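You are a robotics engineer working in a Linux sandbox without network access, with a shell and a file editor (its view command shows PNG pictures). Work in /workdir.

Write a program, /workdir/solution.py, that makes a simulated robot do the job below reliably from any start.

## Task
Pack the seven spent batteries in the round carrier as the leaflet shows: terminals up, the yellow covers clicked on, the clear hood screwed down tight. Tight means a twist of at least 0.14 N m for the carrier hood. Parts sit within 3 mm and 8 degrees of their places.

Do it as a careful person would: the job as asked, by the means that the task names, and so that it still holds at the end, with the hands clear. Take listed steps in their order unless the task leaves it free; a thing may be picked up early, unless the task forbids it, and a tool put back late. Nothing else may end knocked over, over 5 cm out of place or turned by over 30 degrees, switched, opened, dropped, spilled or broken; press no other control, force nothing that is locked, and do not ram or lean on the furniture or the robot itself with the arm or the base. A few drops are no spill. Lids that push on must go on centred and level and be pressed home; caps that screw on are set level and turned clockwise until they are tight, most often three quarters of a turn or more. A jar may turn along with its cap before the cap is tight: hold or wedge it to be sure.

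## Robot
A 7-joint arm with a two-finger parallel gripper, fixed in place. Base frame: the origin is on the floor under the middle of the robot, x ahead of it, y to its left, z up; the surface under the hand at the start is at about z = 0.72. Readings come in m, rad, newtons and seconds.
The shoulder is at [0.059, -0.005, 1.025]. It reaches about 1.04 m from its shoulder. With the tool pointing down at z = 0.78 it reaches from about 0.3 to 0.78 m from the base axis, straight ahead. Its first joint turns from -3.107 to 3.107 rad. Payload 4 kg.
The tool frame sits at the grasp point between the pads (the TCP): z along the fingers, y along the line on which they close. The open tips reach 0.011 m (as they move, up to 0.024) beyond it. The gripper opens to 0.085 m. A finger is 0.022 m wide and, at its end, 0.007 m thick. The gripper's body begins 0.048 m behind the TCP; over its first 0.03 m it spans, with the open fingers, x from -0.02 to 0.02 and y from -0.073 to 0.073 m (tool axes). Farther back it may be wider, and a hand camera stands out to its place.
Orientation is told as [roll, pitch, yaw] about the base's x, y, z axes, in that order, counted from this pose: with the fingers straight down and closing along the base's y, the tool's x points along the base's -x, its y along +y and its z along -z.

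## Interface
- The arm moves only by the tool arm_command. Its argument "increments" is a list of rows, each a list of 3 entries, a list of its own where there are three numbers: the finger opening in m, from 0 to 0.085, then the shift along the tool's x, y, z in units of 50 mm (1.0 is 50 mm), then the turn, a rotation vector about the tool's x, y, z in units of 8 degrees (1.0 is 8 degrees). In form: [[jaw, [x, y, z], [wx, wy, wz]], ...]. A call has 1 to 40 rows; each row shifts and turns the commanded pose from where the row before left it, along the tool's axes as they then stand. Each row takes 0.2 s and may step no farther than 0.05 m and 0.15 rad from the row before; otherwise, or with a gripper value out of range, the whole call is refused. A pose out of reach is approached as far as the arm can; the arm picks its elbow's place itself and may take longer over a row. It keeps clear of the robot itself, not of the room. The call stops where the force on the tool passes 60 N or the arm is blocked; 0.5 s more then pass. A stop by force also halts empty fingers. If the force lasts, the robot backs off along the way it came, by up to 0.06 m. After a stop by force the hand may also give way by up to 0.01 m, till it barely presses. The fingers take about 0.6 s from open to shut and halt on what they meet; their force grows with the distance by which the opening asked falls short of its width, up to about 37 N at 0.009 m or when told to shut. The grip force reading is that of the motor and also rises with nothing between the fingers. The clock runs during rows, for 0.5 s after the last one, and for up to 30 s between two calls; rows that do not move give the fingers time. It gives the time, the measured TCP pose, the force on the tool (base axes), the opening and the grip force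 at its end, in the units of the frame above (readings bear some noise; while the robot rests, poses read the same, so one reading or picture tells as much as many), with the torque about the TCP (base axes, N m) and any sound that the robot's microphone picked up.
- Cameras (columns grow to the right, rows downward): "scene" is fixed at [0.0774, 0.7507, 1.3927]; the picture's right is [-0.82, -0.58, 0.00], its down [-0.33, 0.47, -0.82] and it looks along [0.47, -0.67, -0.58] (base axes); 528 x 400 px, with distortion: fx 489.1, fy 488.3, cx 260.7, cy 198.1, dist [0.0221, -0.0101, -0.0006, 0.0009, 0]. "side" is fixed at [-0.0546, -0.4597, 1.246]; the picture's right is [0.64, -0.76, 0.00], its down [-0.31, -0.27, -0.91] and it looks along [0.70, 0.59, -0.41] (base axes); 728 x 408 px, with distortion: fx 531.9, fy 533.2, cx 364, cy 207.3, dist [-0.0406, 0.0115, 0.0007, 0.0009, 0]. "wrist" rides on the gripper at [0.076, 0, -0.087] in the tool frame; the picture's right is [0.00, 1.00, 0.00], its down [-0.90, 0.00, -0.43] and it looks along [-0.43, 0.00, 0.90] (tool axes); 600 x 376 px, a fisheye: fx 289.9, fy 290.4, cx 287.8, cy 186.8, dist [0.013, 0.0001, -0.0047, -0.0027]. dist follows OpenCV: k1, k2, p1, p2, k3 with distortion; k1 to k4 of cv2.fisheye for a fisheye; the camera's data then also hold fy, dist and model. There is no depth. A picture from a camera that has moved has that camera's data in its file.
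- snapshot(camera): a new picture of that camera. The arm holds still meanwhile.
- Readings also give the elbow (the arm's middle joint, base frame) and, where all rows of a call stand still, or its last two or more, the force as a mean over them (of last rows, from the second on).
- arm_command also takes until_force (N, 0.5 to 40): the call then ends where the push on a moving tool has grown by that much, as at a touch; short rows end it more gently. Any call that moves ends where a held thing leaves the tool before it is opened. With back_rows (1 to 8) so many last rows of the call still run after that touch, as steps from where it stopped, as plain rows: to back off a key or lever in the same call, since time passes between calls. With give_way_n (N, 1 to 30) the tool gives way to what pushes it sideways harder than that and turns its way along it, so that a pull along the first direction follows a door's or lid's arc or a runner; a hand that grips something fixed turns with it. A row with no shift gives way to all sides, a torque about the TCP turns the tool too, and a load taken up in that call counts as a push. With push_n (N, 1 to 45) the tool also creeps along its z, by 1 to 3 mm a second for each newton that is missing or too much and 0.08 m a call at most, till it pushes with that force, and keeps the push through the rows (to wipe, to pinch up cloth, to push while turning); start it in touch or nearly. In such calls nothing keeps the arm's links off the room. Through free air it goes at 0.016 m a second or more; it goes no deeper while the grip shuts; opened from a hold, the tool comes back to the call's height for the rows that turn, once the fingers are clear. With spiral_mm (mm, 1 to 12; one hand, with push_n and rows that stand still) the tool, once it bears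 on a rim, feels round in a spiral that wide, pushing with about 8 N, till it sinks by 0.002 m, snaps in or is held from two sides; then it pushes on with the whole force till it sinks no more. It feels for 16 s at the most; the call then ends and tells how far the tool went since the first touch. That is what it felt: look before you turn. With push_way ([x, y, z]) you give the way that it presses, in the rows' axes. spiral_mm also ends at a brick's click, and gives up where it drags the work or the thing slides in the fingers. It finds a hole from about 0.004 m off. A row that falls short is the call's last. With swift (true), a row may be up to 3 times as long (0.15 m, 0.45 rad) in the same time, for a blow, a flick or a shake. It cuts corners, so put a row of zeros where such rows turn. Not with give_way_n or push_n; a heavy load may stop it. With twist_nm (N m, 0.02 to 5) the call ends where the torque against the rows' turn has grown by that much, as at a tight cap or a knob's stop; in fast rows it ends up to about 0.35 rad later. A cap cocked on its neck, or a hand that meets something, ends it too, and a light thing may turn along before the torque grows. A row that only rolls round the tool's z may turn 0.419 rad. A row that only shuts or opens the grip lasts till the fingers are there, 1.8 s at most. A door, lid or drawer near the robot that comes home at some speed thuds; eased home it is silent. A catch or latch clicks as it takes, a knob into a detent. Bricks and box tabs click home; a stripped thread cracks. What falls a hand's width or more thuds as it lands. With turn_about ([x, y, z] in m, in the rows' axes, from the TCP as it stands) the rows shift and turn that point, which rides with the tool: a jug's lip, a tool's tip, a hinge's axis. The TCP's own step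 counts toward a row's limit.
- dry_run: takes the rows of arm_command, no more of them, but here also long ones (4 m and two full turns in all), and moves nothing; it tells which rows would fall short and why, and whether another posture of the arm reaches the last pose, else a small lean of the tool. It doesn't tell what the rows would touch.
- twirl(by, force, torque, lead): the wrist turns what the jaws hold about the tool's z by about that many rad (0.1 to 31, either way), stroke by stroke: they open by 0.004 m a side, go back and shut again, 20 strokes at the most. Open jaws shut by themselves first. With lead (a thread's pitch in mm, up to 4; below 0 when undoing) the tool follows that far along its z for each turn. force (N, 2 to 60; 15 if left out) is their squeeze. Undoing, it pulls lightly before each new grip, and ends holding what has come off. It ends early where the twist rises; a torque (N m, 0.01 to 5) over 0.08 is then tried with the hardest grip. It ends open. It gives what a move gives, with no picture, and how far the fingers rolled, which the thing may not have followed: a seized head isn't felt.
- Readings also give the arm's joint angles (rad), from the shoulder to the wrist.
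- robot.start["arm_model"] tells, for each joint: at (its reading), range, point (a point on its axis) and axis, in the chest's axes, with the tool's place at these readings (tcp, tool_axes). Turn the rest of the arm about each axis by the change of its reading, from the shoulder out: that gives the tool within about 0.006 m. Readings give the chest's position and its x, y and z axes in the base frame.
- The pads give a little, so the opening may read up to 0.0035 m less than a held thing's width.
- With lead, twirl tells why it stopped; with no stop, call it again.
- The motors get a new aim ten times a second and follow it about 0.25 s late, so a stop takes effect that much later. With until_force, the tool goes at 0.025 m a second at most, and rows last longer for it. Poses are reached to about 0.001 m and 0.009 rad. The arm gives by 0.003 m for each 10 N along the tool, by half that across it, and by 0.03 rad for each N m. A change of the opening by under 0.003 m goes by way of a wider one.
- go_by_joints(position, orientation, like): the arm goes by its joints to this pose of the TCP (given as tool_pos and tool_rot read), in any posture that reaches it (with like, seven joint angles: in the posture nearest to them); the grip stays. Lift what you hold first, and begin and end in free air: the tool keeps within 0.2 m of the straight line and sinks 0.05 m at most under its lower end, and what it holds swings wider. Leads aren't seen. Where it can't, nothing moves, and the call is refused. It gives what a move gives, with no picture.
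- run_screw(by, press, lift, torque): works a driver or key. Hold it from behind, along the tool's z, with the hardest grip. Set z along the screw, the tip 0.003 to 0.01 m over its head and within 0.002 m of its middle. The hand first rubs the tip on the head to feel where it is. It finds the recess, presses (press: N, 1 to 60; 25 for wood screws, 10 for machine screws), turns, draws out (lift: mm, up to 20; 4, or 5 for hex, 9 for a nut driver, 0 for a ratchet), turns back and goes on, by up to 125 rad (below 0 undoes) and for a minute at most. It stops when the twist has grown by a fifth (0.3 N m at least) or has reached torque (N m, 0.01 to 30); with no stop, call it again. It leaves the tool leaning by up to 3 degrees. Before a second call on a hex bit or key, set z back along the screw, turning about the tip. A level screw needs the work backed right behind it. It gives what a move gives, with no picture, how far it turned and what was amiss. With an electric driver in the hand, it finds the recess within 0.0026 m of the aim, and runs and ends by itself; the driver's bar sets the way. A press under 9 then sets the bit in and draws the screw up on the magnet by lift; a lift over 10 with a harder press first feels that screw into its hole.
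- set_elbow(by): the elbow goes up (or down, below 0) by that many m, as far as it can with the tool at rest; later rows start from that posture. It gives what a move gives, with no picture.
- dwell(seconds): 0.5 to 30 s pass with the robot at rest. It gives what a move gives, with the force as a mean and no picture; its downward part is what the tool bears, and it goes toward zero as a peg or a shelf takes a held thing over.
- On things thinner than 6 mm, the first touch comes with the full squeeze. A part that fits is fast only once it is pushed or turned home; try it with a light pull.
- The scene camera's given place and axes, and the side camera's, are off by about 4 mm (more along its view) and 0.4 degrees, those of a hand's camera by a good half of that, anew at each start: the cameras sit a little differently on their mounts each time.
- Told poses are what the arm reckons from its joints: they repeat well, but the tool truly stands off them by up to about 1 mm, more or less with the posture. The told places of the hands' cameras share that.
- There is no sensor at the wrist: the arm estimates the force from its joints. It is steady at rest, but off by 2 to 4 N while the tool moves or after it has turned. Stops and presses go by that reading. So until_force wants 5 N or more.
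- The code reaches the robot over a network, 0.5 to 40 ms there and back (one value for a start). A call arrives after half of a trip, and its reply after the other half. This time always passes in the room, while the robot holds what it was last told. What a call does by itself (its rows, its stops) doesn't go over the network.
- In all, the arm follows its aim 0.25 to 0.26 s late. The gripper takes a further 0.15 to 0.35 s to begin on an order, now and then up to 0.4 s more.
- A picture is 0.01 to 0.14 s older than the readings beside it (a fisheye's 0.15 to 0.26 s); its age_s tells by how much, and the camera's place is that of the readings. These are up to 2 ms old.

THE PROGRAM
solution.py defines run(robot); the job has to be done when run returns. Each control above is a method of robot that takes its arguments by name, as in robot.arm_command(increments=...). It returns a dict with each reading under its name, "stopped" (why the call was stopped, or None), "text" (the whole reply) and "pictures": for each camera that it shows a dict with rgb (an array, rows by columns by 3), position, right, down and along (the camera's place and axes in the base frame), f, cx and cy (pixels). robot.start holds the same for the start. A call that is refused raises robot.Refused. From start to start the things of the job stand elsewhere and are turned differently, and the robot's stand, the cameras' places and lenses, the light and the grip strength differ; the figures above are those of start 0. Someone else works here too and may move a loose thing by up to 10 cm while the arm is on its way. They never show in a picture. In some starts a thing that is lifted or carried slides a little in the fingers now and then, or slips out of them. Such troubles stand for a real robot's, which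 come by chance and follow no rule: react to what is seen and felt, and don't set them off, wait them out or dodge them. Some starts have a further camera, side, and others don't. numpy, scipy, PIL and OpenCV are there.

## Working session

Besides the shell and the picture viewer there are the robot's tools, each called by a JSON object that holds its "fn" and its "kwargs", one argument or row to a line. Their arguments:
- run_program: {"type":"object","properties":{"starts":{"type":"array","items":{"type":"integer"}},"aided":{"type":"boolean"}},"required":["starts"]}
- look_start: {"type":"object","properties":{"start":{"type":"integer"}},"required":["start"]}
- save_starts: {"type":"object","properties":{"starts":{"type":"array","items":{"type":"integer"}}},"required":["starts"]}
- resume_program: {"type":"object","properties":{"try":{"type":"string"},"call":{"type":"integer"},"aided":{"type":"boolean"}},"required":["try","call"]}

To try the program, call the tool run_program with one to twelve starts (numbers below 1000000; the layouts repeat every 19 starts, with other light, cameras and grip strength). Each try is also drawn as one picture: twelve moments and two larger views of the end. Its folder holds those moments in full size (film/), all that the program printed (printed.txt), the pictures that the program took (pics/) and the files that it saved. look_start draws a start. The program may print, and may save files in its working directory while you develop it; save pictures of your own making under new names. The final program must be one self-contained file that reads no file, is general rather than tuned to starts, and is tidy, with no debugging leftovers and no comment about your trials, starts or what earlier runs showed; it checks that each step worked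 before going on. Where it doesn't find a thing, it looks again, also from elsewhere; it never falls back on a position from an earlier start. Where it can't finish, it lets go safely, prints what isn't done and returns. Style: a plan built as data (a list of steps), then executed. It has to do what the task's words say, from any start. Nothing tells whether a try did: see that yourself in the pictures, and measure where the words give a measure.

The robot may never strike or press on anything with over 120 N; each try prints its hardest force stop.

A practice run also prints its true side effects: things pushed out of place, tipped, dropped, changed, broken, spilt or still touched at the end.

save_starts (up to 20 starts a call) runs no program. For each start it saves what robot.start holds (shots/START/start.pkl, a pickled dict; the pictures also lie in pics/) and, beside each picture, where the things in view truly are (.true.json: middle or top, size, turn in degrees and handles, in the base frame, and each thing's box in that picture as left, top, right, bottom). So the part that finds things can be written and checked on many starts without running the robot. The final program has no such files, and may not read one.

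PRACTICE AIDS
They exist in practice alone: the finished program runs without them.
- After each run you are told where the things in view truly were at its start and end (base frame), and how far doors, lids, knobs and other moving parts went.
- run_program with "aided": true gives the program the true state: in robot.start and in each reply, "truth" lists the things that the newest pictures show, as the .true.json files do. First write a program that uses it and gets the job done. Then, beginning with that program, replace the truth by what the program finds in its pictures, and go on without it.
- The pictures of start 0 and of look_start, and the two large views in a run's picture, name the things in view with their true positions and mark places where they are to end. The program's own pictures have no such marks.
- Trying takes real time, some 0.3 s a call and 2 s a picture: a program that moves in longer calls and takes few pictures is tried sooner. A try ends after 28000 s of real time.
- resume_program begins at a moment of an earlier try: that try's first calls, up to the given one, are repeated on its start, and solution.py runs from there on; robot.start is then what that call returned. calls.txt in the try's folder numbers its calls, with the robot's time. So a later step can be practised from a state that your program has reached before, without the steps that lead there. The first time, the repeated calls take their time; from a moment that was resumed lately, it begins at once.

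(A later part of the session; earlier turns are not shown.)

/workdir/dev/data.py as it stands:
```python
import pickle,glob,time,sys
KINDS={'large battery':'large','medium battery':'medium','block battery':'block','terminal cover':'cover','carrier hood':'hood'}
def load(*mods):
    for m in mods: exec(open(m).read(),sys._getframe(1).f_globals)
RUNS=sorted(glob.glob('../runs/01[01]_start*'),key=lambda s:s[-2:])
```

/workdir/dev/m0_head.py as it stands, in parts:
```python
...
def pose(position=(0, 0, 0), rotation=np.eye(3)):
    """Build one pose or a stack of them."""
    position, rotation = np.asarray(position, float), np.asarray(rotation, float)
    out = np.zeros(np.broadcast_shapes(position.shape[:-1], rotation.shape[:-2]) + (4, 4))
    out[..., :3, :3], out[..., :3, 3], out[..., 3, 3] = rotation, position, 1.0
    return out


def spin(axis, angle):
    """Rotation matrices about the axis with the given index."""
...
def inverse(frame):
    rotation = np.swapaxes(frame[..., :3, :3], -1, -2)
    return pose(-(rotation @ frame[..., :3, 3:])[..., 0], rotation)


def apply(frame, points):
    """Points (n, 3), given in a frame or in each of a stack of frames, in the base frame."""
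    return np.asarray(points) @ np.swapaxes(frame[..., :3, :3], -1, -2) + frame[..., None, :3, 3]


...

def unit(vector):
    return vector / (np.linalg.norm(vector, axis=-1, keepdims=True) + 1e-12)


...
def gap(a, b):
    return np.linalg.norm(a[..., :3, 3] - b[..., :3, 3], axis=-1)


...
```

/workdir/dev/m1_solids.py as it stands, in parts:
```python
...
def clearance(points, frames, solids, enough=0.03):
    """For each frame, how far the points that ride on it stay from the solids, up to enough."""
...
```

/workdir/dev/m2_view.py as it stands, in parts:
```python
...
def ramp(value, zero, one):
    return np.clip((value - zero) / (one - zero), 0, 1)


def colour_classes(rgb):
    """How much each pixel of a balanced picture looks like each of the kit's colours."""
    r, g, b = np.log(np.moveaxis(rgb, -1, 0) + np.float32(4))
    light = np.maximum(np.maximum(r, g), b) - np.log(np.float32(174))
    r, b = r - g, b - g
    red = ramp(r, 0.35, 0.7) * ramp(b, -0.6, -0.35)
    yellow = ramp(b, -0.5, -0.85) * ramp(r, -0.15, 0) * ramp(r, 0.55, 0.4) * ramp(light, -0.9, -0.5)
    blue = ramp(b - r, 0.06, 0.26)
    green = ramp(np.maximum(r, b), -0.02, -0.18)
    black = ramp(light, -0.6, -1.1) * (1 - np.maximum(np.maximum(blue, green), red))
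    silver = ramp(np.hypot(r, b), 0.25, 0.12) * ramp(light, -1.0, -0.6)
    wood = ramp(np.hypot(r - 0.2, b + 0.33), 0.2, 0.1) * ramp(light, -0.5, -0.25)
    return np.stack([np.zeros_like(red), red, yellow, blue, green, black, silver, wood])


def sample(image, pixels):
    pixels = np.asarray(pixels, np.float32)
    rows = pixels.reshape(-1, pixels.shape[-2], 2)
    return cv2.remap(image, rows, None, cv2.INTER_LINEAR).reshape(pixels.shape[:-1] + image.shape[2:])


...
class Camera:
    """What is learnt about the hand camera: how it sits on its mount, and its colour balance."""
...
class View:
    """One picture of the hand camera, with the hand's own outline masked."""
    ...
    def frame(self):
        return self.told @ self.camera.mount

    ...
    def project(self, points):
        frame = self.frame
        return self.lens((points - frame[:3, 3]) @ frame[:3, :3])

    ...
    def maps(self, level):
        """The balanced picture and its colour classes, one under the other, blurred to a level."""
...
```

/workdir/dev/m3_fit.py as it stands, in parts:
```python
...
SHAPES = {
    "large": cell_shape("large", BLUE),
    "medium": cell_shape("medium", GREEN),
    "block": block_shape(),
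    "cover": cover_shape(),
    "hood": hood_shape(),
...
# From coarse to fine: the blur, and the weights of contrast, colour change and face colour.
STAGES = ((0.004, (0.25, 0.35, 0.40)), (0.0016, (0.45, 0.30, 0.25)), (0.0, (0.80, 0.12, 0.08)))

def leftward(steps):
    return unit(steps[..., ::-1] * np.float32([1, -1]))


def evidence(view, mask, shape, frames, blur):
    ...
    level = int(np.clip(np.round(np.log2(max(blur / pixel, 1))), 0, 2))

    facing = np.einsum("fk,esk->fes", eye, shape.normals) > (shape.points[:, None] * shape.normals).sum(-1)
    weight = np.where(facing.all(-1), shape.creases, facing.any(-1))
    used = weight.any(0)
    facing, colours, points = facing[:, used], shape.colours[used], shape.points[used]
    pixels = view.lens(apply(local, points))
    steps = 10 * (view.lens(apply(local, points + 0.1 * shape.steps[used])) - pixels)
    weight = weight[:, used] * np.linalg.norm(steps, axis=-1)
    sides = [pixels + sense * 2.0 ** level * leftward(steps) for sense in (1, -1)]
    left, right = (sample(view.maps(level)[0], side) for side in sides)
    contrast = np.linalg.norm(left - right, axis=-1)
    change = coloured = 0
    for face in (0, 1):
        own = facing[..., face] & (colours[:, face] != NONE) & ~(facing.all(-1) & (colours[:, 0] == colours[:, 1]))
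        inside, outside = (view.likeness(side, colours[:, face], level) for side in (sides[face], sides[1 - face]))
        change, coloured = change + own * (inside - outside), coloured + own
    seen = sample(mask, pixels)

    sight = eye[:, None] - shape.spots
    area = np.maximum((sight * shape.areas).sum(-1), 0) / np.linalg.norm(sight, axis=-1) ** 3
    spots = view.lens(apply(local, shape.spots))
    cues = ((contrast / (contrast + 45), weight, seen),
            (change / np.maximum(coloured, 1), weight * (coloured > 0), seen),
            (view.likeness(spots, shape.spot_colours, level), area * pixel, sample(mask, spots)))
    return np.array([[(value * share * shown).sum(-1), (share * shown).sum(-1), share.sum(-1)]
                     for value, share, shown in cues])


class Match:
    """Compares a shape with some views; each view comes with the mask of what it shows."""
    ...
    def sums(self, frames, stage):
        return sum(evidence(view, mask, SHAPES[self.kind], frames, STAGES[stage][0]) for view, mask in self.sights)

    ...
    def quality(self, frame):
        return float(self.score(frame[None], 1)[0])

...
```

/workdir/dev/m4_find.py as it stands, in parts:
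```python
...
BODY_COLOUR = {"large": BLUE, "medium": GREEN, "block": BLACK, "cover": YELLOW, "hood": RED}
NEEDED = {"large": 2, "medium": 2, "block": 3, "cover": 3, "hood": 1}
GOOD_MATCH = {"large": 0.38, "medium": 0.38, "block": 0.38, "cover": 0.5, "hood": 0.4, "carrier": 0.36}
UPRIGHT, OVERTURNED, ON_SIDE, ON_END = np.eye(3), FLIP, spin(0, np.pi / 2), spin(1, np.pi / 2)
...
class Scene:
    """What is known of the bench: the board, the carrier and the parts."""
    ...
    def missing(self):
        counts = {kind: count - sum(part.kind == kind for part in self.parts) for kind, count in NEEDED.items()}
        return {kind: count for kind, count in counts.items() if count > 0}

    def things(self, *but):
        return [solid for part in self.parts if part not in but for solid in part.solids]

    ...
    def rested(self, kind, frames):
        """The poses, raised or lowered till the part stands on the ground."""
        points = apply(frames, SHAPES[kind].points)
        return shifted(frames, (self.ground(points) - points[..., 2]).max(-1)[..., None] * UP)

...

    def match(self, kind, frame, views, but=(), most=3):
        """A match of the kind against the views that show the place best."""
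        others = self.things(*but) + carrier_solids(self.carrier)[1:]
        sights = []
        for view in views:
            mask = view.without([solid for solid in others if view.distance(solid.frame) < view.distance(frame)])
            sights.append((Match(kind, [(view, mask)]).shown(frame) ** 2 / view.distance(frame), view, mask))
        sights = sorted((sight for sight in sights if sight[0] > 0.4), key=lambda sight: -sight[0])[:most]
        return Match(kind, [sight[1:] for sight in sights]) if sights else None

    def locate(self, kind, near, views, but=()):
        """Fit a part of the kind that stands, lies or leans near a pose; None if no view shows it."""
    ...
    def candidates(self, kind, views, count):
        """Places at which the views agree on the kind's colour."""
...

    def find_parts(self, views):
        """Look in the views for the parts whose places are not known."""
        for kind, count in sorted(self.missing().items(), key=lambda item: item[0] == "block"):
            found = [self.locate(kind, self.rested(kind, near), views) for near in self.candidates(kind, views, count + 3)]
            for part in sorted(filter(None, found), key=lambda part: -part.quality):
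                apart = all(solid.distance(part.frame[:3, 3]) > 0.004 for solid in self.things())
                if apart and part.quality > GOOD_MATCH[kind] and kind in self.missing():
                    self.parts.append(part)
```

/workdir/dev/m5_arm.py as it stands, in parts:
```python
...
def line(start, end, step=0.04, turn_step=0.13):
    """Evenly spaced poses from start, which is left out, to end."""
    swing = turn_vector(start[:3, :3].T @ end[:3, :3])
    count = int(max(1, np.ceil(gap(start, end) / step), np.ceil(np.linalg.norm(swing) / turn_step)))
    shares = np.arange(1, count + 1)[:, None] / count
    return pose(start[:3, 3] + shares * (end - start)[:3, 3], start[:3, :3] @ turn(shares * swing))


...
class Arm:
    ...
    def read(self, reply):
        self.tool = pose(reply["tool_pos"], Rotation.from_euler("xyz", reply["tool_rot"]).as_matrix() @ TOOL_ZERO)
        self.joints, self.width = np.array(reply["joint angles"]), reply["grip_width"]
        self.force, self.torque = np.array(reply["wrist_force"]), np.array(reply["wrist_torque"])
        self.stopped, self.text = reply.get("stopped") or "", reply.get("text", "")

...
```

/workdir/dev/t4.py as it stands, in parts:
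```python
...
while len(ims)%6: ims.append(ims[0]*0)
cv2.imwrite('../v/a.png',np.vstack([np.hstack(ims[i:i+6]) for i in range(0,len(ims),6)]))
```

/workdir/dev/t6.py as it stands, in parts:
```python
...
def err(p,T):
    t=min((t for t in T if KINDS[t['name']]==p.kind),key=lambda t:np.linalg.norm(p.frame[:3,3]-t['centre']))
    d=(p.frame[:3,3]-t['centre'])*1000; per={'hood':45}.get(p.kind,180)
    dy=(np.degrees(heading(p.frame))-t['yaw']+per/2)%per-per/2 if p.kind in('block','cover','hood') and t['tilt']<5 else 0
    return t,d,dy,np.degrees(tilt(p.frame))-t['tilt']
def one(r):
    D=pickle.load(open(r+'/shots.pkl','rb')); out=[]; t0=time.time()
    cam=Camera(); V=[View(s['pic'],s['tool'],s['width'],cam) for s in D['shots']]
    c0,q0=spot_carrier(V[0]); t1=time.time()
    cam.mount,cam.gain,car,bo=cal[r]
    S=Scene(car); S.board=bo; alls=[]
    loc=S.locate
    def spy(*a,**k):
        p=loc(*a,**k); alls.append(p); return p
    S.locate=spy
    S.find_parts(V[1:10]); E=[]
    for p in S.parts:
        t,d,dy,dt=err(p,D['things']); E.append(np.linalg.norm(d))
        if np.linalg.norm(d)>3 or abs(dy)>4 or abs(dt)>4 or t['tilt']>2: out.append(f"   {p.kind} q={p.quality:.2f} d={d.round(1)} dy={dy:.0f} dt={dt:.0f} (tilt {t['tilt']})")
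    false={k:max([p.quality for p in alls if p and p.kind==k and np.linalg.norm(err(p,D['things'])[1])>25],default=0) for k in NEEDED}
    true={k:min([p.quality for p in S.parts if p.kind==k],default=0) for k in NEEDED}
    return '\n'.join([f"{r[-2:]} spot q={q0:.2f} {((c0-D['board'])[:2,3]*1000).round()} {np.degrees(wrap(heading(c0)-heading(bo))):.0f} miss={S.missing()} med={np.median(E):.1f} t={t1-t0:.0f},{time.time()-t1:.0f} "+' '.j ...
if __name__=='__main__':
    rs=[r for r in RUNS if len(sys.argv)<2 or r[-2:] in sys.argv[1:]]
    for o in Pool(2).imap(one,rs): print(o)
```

```bash
cd /workdir/dev; cat > viz.py <<'E'
def crop(v,centre,frames=(),kind=None,half=0.045,size=200,cls=None):
    u=v.project(np.array(centre)); h=int(half*290/np.linalg.norm(v.told[:3,3]-centre)*1.1)+2
    def cut(im): return cv2.resize(cv2.getRectSubPix(im,(2*h+1,2*h+1),(float(u[0]),float(u[1]))),(size,size),interpolation=cv2.INTER_CUBIC)
    im=cut(np.clip(v.rgb*v.camera.gain*1.15,0,255).astype(np.uint8))[...,::-1].copy(); k=size/(2*h+1)
    for f,c in zip(frames,[(0,0,255),(255,255,0),(255,0,255)]):
        s=SHAPES[kind]; eye=(inverse(f)@v.frame)[:3,3]; fa=((eye-s.points[:,None])*s.normals).sum(-1)>0
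        for p in v.project(apply(f,s.points[np.where(fa.all(1),s.creases,fa.any(1))>0])):
            q=((p-u)*k+size/2-0.5).round().astype(int); cv2.circle(im,(int(q[0]),int(q[1])),1,c,-1) if size>260 else cv2.line(im,(int(q[0]),int(q[1])),(int(q[0])+1,int(q[1])),c)
    if cls is not None: im=np.vstack([cv2.cvtColor(cut(v.maps(0)[1].reshape(8,*v.rgb.shape[:2])[cls]),cv2.COLOR_GRAY2BGR),im])
    return im[::-1,::-1].copy()
def sheet(ims,n,path='../v/a.png'):
    ims=list(ims)
    while len(ims)%n: ims.append(ims[0]*0)
    cv2.imwrite(path,np.vstack([np.hstack(ims[i:i+n]) for i in range(0,len(ims),n)]))
E
cat > t7.py <<'E'
from data import *
load('m0_head.py','m1_solids.py','m2_view.py','m3_fit.py','m4_find.py','viz.py')
cal=pickle.load(open('cal.pkl','rb')); ims=[]
for n,kind,xy in [('19','large',(.536,-.015)),('21','large',(.763,-.054)),('25','large',(.669,-.162)),('27','block',(.414,.028)),('35','block',(.533,-.206)),('35','block',(.46,0)),('36','block',(.705,-.199)),('31','block',(.807,-.181)),('28','cover',(.461,.04))]:
    r=[r for r in RUNS if r.endswith(n)][0]; D=pickle.load(open(r+'/shots.pkl','rb')); cam=Camera(); V=[View(s['pic'],s['tool'],s['width'],cam) for s in D['shots']][1:10]
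    cam.mount,cam.gain,car,bo=cal[r]; S=Scene(car); S.board=bo
    t=min(D['things'],key=lambda t:np.hypot(*(np.array(t['centre'][:2])-xy))); f=pose(t['centre'],spin(2,np.radians(t['yaw'])))
    p=S.locate(kind,f,V); m=S.match(kind,f,V); c=S.candidates(kind,V,8)
    print(n,kind,round(p.quality,2),round(m.quality(f),2),(m.sums(f[None],1)[:,0,0]/m.sums(f[None],1)[:,1,0]).round(2),[int(np.linalg.norm((x-f)[:2,3])*1000) for x in c])
    ims+=[crop(v,t['centre'],[p.frame],kind,cls=BODY_COLOUR[kind]) for v,_ in (m.sights*3)[:3]]
sheet(ims,9)
E
python3 t7.py
```

```text
19 large 0.52 0.49 [0.55 0.22 0.72] [5, 101, 24, 516, 497, 473, 521, 538]
21 large 0.35 0.32 [0.51 0.05 0.31] [8, 96, 263, 31]
25 large 0.34 0.32 [0.52 0.01 0.35] [121, 97, 3, 102, 145, 23, 118, 168]
27 block 0.46 0.43 [0.46 0.2  0.66] [288, 194, 7, 141, 18, 281, 354, 154]
35 block 0.49 0.35 [0.47 0.03 0.52] [215, 246, 24, 28, 237, 433, 15, 394]
35 block 0.46 0.41 [0.46 0.16 0.62] [8, 188, 199, 186, 29, 227, 222, 187]
36 block 0.48 0.43 [0.54 0.18 0.53] [8, 159, 218, 214, 188, 613, 743, 290]
31 block 0.55 0.52 [0.66 0.27 0.57] [3, 120, 126, 555, 107, 126, 307, 208]
28 cover 0.77 0.77 [0.72 0.73 0.92] [156, 3, 273, 20, 298, 179, 249]
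```

View /workdir/v/a.png

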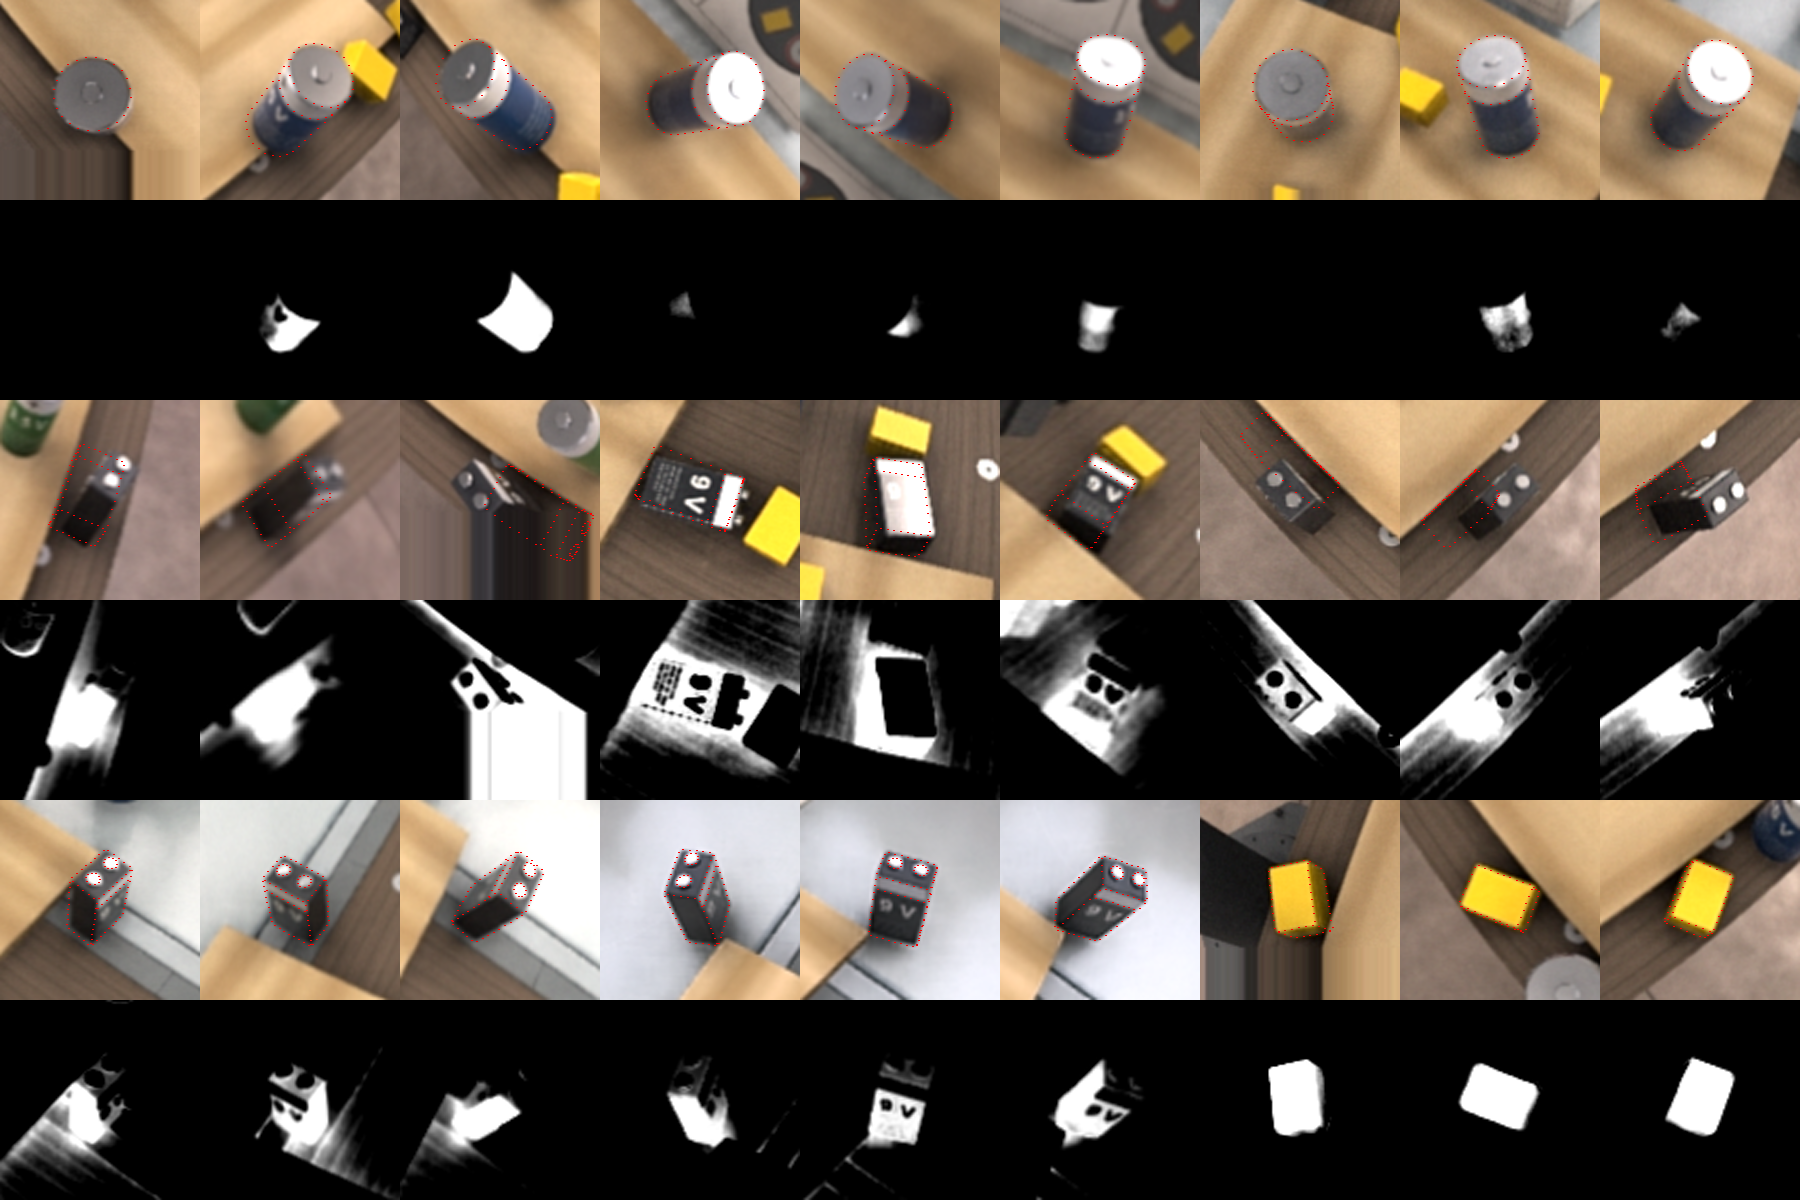

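```bash
cd /workdir/dev; python3 - <<'E'
s=open('m2_view.py').read()
s=s.replace('''    blue = ramp(b - r, 0.06, 0.26)
''','''    blue = ramp(b - r - 0.25 * ramp(light, -0.9, -0.4), -0.2, 0.08)
''').replace('''    black = ramp(light, -0.6, -1.1) * (1 - np.maximum(np.maximum(blue, green), red))
''','''    black = ramp(light - 0.6 * ramp(b - r, -0.3, -0.1), -0.9, -1.35) * (1 - np.maximum(green, red))
    black *= ramp(b - r, 0.35, 0.15)
''').replace("    green = ramp(np.maximum(r, b), -0.02, -0.18)\n","    green = ramp(np.maximum(r, b), 0.04, -0.12) * ramp(r + b, -0.1, -0.3)\n")
s=s.replace("    black = ramp(light - 0.6","    blue *= 1 - green\n    black = ramp(light - 0.6")
open('m2_view.py','w').write(s)
s=open('m3_fit.py').read()
s=s.replace('''    sides = [pixels + sense * 2.0 ** level * leftward(steps) for sense in (1, -1)]
    left, right = (sample(view.maps(level)[0], side) for side in sides)
    contrast = np.linalg.norm(left - right, axis=-1)
''','''    reach = np.float32(2 ** level)
    sides = [pixels + sense * reach * leftward(steps) for sense in (1, -1)]
    ends = [pixels + sense * reach * unit(steps) for sense in (1, -1)]
    left, right, ahead, behind = (sample(view.maps(level)[0], place) for place in sides + ends)
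    contrast = np.maximum(length(left - right) - 0.8 * length(ahead - behind), 0)
    if blur:
        contrast = (contrast / (0.05 * length(left + right) + 4)) ** 2
    else:
        contrast /= 0.1 * length(left + right) + 10
''').replace("(contrast / (contrast + 45), weight, seen)","(contrast / (contrast + 1), weight, seen)")
s=s.replace("np.linalg.norm(steps, axis=-1)","length(steps)").replace("np.linalg.norm(sight, axis=-1)","length(sight)")
s=s.replace("(0.0016, (0.45, 0.30, 0.25))","(0.0012, (0.60, 0.20, 0.20))").replace("(0.004, (0.25, 0.35, 0.40))","(0.003, (0.40, 0.30, 0.30))")
open('m3_fit.py','w').write(s)
s=open('m0_head.py').read()
s=s.replace('''def unit(vector):
    return vector / (np.linalg.norm(vector, axis=-1, keepdims=True) + 1e-12)
''','''def length(vector):
    return np.sqrt(np.einsum("...i,...i", vector, vector))


def unit(vector):
    return vector / (length(vector)[..., None] + 1e-12)
''').replace("np.linalg.norm(a[..., :3, 3] - b[..., :3, 3], axis=-1)","length(a[..., :3, 3] - b[..., :3, 3])")
open('m0_head.py','w').write(s)
s=open('m4_find.py').read()
i=s.index("    def find_parts")
s=s[:i]+'''    def find_parts(self, views):
        """Look in the views for the parts whose places are not known."""
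        for kinds in ("hood", "cover", "medium"), ("large", "block"):
            wanted = {kind: count for kind, count in self.missing().items() if kind in kinds}
            found = [self.locate(kind, self.rested(kind, near), views)
                     for kind, count in wanted.items() for near in self.candidates(kind, views, count + SPARE[kind])]
            for part in sorted(filter(None, found), key=lambda part: GOOD_MATCH[part.kind] - part.quality):
                apart = clearance(SHAPES[part.kind].points, part.frame, self.things()) > -0.003
                if apart and part.quality > GOOD_MATCH[part.kind] and part.kind in self.missing():
                    self.parts.append(part)
'''
s=s.replace('GOOD_MATCH = {','SPARE = {"large": 4, "medium": 1, "block": 6, "cover": 1, "hood": 1}     # further places worth a try\nGOOD_MATCH = {').replace("but=(), most=3","but=(), most=4")
open('m4_find.py','w').write(s)
s=open('t6.py').read()
s=s.replace(" or t['tilt']>2:",":").replace("np.linalg.norm(d)>3","np.linalg.norm(d)>4")
open('t6.py','w').write(s)
E
export OMP_NUM_THREADS=1 OPENBLAS_NUM_THREADS=1; python3 t6.py 2>&1 | tail -90
```

```text
19 spot q=0.55 [1. 5.] 0 miss={} med=1.1 t=1,18 l:0.49/0.40 m:0.66/0.00 b:0.63/0.49 c:0.63/0.00 h:0.68/0.00
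20 spot q=0.57 [-0.  5.] -1 miss={} med=1.2 t=1,18 l:0.69/0.35 m:0.63/0.00 b:0.56/0.54 c:0.77/0.00 h:0.67/0.00
21 spot q=0.53 [10. -5.] -102 miss={} med=2.8 t=1,17 l:0.55/0.31 m:0.58/0.00 b:0.59/0.43 c:0.75/0.00 h:0.59/0.42
   cover q=0.75 d=[ 3.1 -1.7  1.6] dy=-1 dt=5 (tilt 0)
25 spot q=0.62 [ 2. -1.] 0 miss={} med=1.6 t=1,17 l:0.54/0.36 m:0.66/0.00 b:0.64/0.57 c:0.76/0.00 h:0.63/0.33
27 spot q=0.70 [-2. -2.] 0 miss={} med=0.9 t=1,17 l:0.55/0.31 m:0.72/0.00 b:0.62/0.39 c:0.77/0.00 h:0.64/0.00
28 spot q=0.53 [3. 6.] -1 miss={} med=0.9 t=1,17 l:0.53/0.35 m:0.71/0.00 b:0.67/0.51 c:0.78/0.00 h:0.66/0.00
29 spot q=0.56 [ 1. -1.] -102 miss={} med=1.8 t=1,16 l:0.55/0.28 m:0.73/0.00 b:0.66/0.42 c:0.74/0.00 h:0.65/0.20
30 spot q=0.67 [ 0. -0.] -0 miss={} med=1.4 t=1,17 l:0.62/0.28 m:0.65/0.00 b:0.62/0.44 c:0.65/0.00 h:0.68/0.00
31 spot q=0.65 [-2. -4.] 0 miss={} med=1.1 t=1,15 l:0.68/0.32 m:0.62/0.00 b:0.63/0.63 c:0.68/0.00 h:0.67/0.21
   hood q=0.67 d=[-2.2  1.6  2. ] dy=0 dt=-5 (tilt 5)
   block q=0.63 d=[134.1 482.4 -12.5] dy=1 dt=77 (tilt 0)
33 spot q=0.54 [2. 2.] 0 miss={} med=0.7 t=1,17 l:0.47/0.34 m:0.45/0.00 b:0.57/0.39 c:0.67/0.00 h:0.62/0.24
   hood q=0.62 d=[ 1.  -1.2  0. ] dy=-4 dt=0 (tilt 0)
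34 spot q=0.60 [ 2. -2.] -0 miss={} med=0.8 t=1,17 l:0.53/0.36 m:0.71/0.00 b:0.68/0.39 c:0.74/0.00 h:0.65/0.00
35 spot q=0.58 [0. 2.] -0 miss={} med=1.5 t=1,16 l:0.70/0.37 m:0.71/0.00 b:0.62/0.62 c:0.69/0.00 h:0.71/0.00
   hood q=0.71 d=[0.  0.6 1.3] dy=-4 dt=1 (tilt 0)
   cover q=0.70 d=[-0.6  0.4  5.6] dy=0 dt=42 (tilt 0)
   block q=0.62 d=[ -8.7 545.2 -11. ] dy=8 dt=113 (tilt 0)
36 spot q=0.56 [ 6. -3.] -103 miss={} med=1.0 t=1,14 l:0.67/0.26 m:0.47/0.00 b:0.59/0.47 c:0.77/0.00 h:0.64/0.00
37 spot q=0.49 [4. 8.] 103 miss={} med=0.8 t=0,16 l:0.53/0.31 m:0.65/0.00 b:0.57/0.50 c:0.72/0.00 h:0.65/0.00
```

```bash
cd /workdir/dev; python3 - <<'E'
s=open('t6.py').read()
s=s.replace("'m4_find.py')","'m4_find.py','viz.py')")
s=s.replace("    return '\\n'.join(","""    ims=[]
    for p in alls:
        if not p: continue
        t,d,dy,dt=err(p,D['things'])
        if (np.linalg.norm(d)>25 and p.quality>0.48) or (p in S.parts and (p.quality<0.5 or abs(dt)>4.5)):
            m=S.match(p.kind,p.frame,V[1:10],but=[q for q in S.parts if gap(q.frame,p.frame)<0.03]); row=[crop(v,p.frame[:3,3],[p.frame],p.kind,half=0.1 if p.kind=='hood' else 0.045,size=150) for v,_ in m.sights]
            row=np.hstack(row+[row[0]*0]*(4-len(row))); cv2.putText(row,f"{r[-2:]} {p.kind} {p.quality:.2f} {(inverse(bo)@p.frame)[:2,3].round(2)}",(3,14),0,.5,(0,255,0)); ims.append(row)
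    return ims,'\\n'.join(""").replace("    for o in Pool(2).imap(one,rs): print(o)","""    A=[]
    for ims,o in Pool(2).imap(one,rs): print(o); A+=ims
    if A: sheet(A[:21],3)""")
open('t6.py','w').write(s)
E
export OMP_NUM_THREADS=1 OPENBLAS_NUM_THREADS=1; python3 t6.py 19 20 25 28 31 33 35 36 37 2>&1 | grep -c spot
```

```text
4
```

View /workdir/v/a.png

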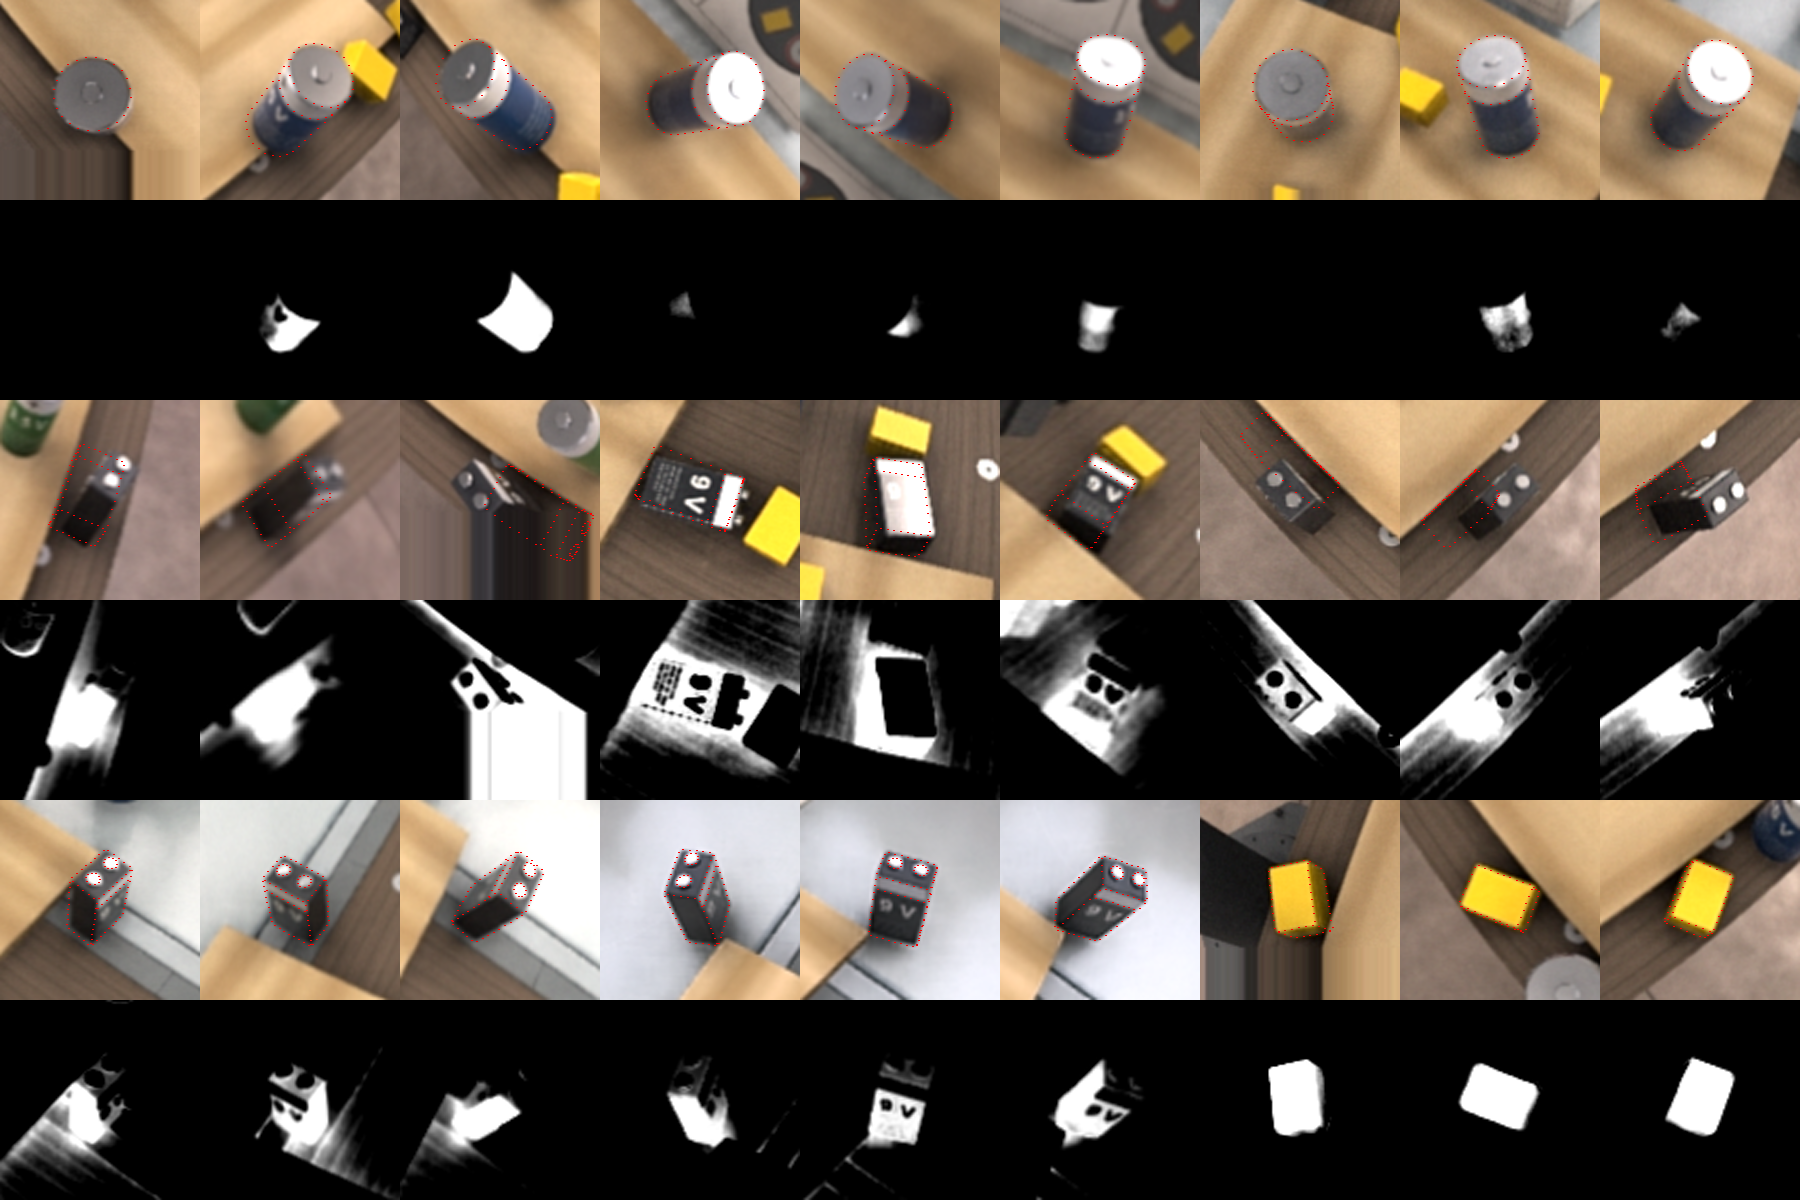

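```bash
cd /workdir/dev; sed -i 's/for v,_ in m.sights\]/for v,_ in (m.sights if m else [(V[1],0)])]/' t6.py
export OMP_NUM_THREADS=1 OPENBLAS_NUM_THREADS=1; python3 t6.py 19 20 25 28 31 33 35 36 37 2>&1 | tail -12 | cut -c1-150; ls -la ../v/a.png
```

```text
19 spot q=0.55 [1. 5.] 0 miss={} med=1.1 t=1,16 l:0.49/0.40 m:0.66/0.00 b:0.63/0.49 c:0.63/0.00 h:0.68/0.00
20 spot q=0.57 [-0.  5.] -1 miss={} med=1.2 t=1,16 l:0.69/0.35 m:0.63/0.00 b:0.56/0.54 c:0.77/0.00 h:0.67/0.00
25 spot q=0.62 [ 2. -1.] 0 miss={} med=1.6 t=1,16 l:0.54/0.36 m:0.66/0.00 b:0.64/0.57 c:0.76/0.00 h:0.63/0.33
28 spot q=0.53 [3. 6.] -1 miss={} med=0.9 t=1,16 l:0.53/0.38 m:0.71/0.00 b:0.67/0.52 c:0.78/0.00 h:0.67/0.00
31 spot q=0.65 [-2. -4.] -0 miss={} med=1.2 t=1,16 l:0.67/0.33 m:0.62/0.00 b:0.63/0.63 c:0.68/0.00 h:0.67/0.22
   hood q=0.67 d=[-2.2  1.6  2. ] dy=0 dt=-5 (tilt 5)
   block q=0.63 d=[136.3 480.7 -16.2] dy=23 dt=87 (tilt 0)
33 spot q=0.54 [1. 1.] 0 miss={} med=0.7 t=1,16 l:0.47/0.32 m:0.45/0.00 b:0.57/0.38 c:0.67/0.00 h:0.62/0.25
35 spot q=0.58 [0. 2.] -0 miss={} med=1.4 t=1,17 l:0.70/0.37 m:0.71/0.00 b:0.62/0.62 c:0.69/0.00 h:0.71/0.00
   block q=0.62 d=[ -9.1 543.1 -10. ] dy=13 dt=117 (tilt 0)
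36 spot q=0.56 [ 4. -2.] -103 miss={} med=1.0 t=1,14 l:0.67/0.26 m:0.47/0.00 b:0.59/0.47 c:0.77/0.00 h:0.64/0.00
37 spot q=0.49 [3. 8.] 1 miss={} med=0.8 t=0,16 l:0.53/0.31 m:0.65/0.00 b:0.56/0.49 c:0.72/0.00 h:0.65/0.00
-rw-r--r-- 1 agent agent 985592 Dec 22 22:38 ../v/a.png
```

View /workdir/v/a.png

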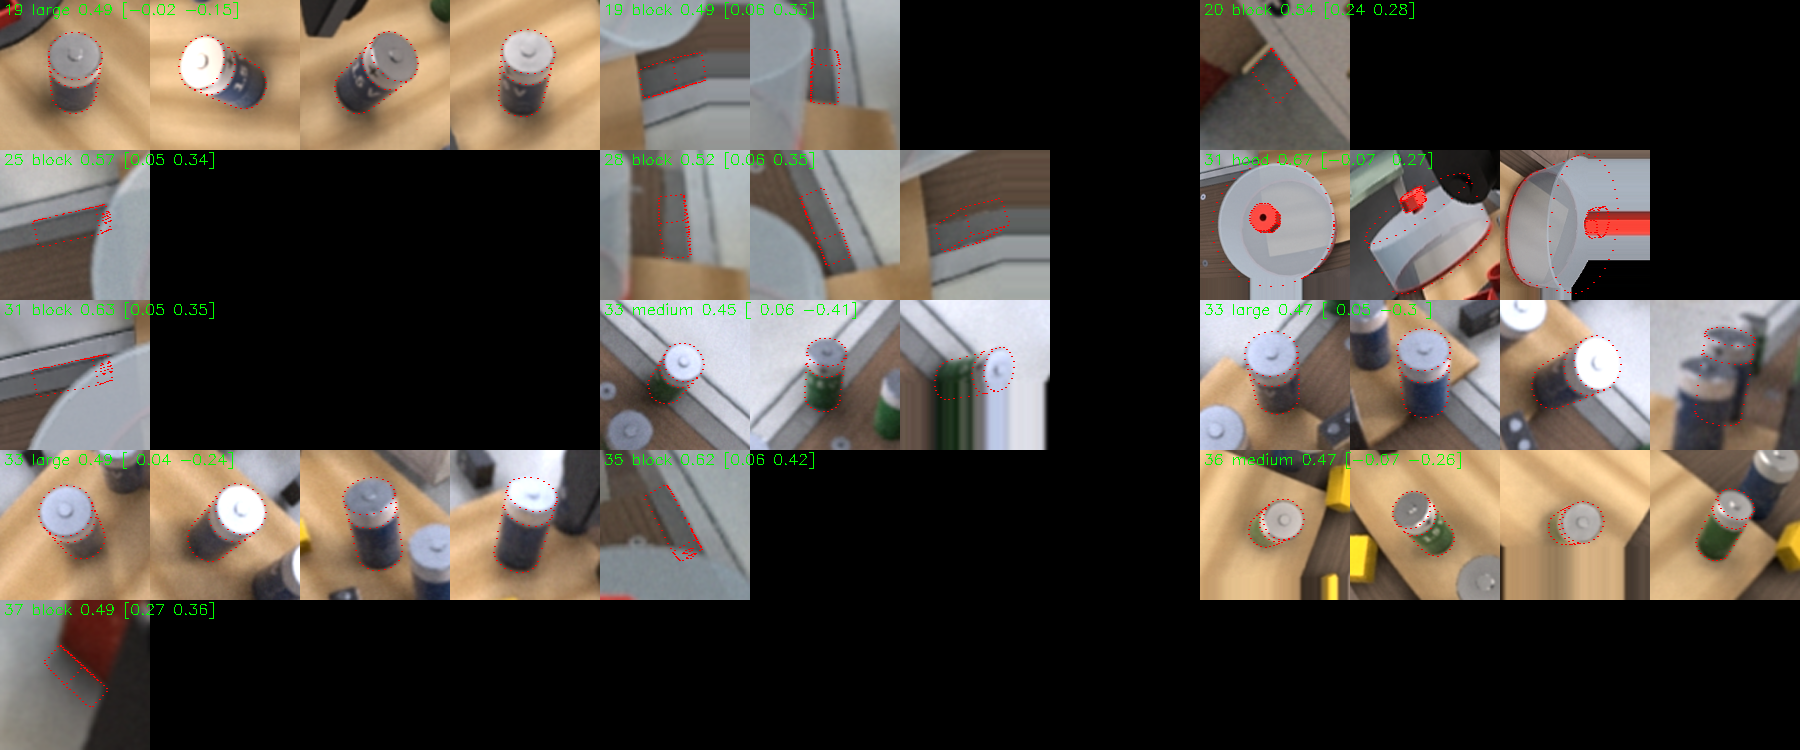

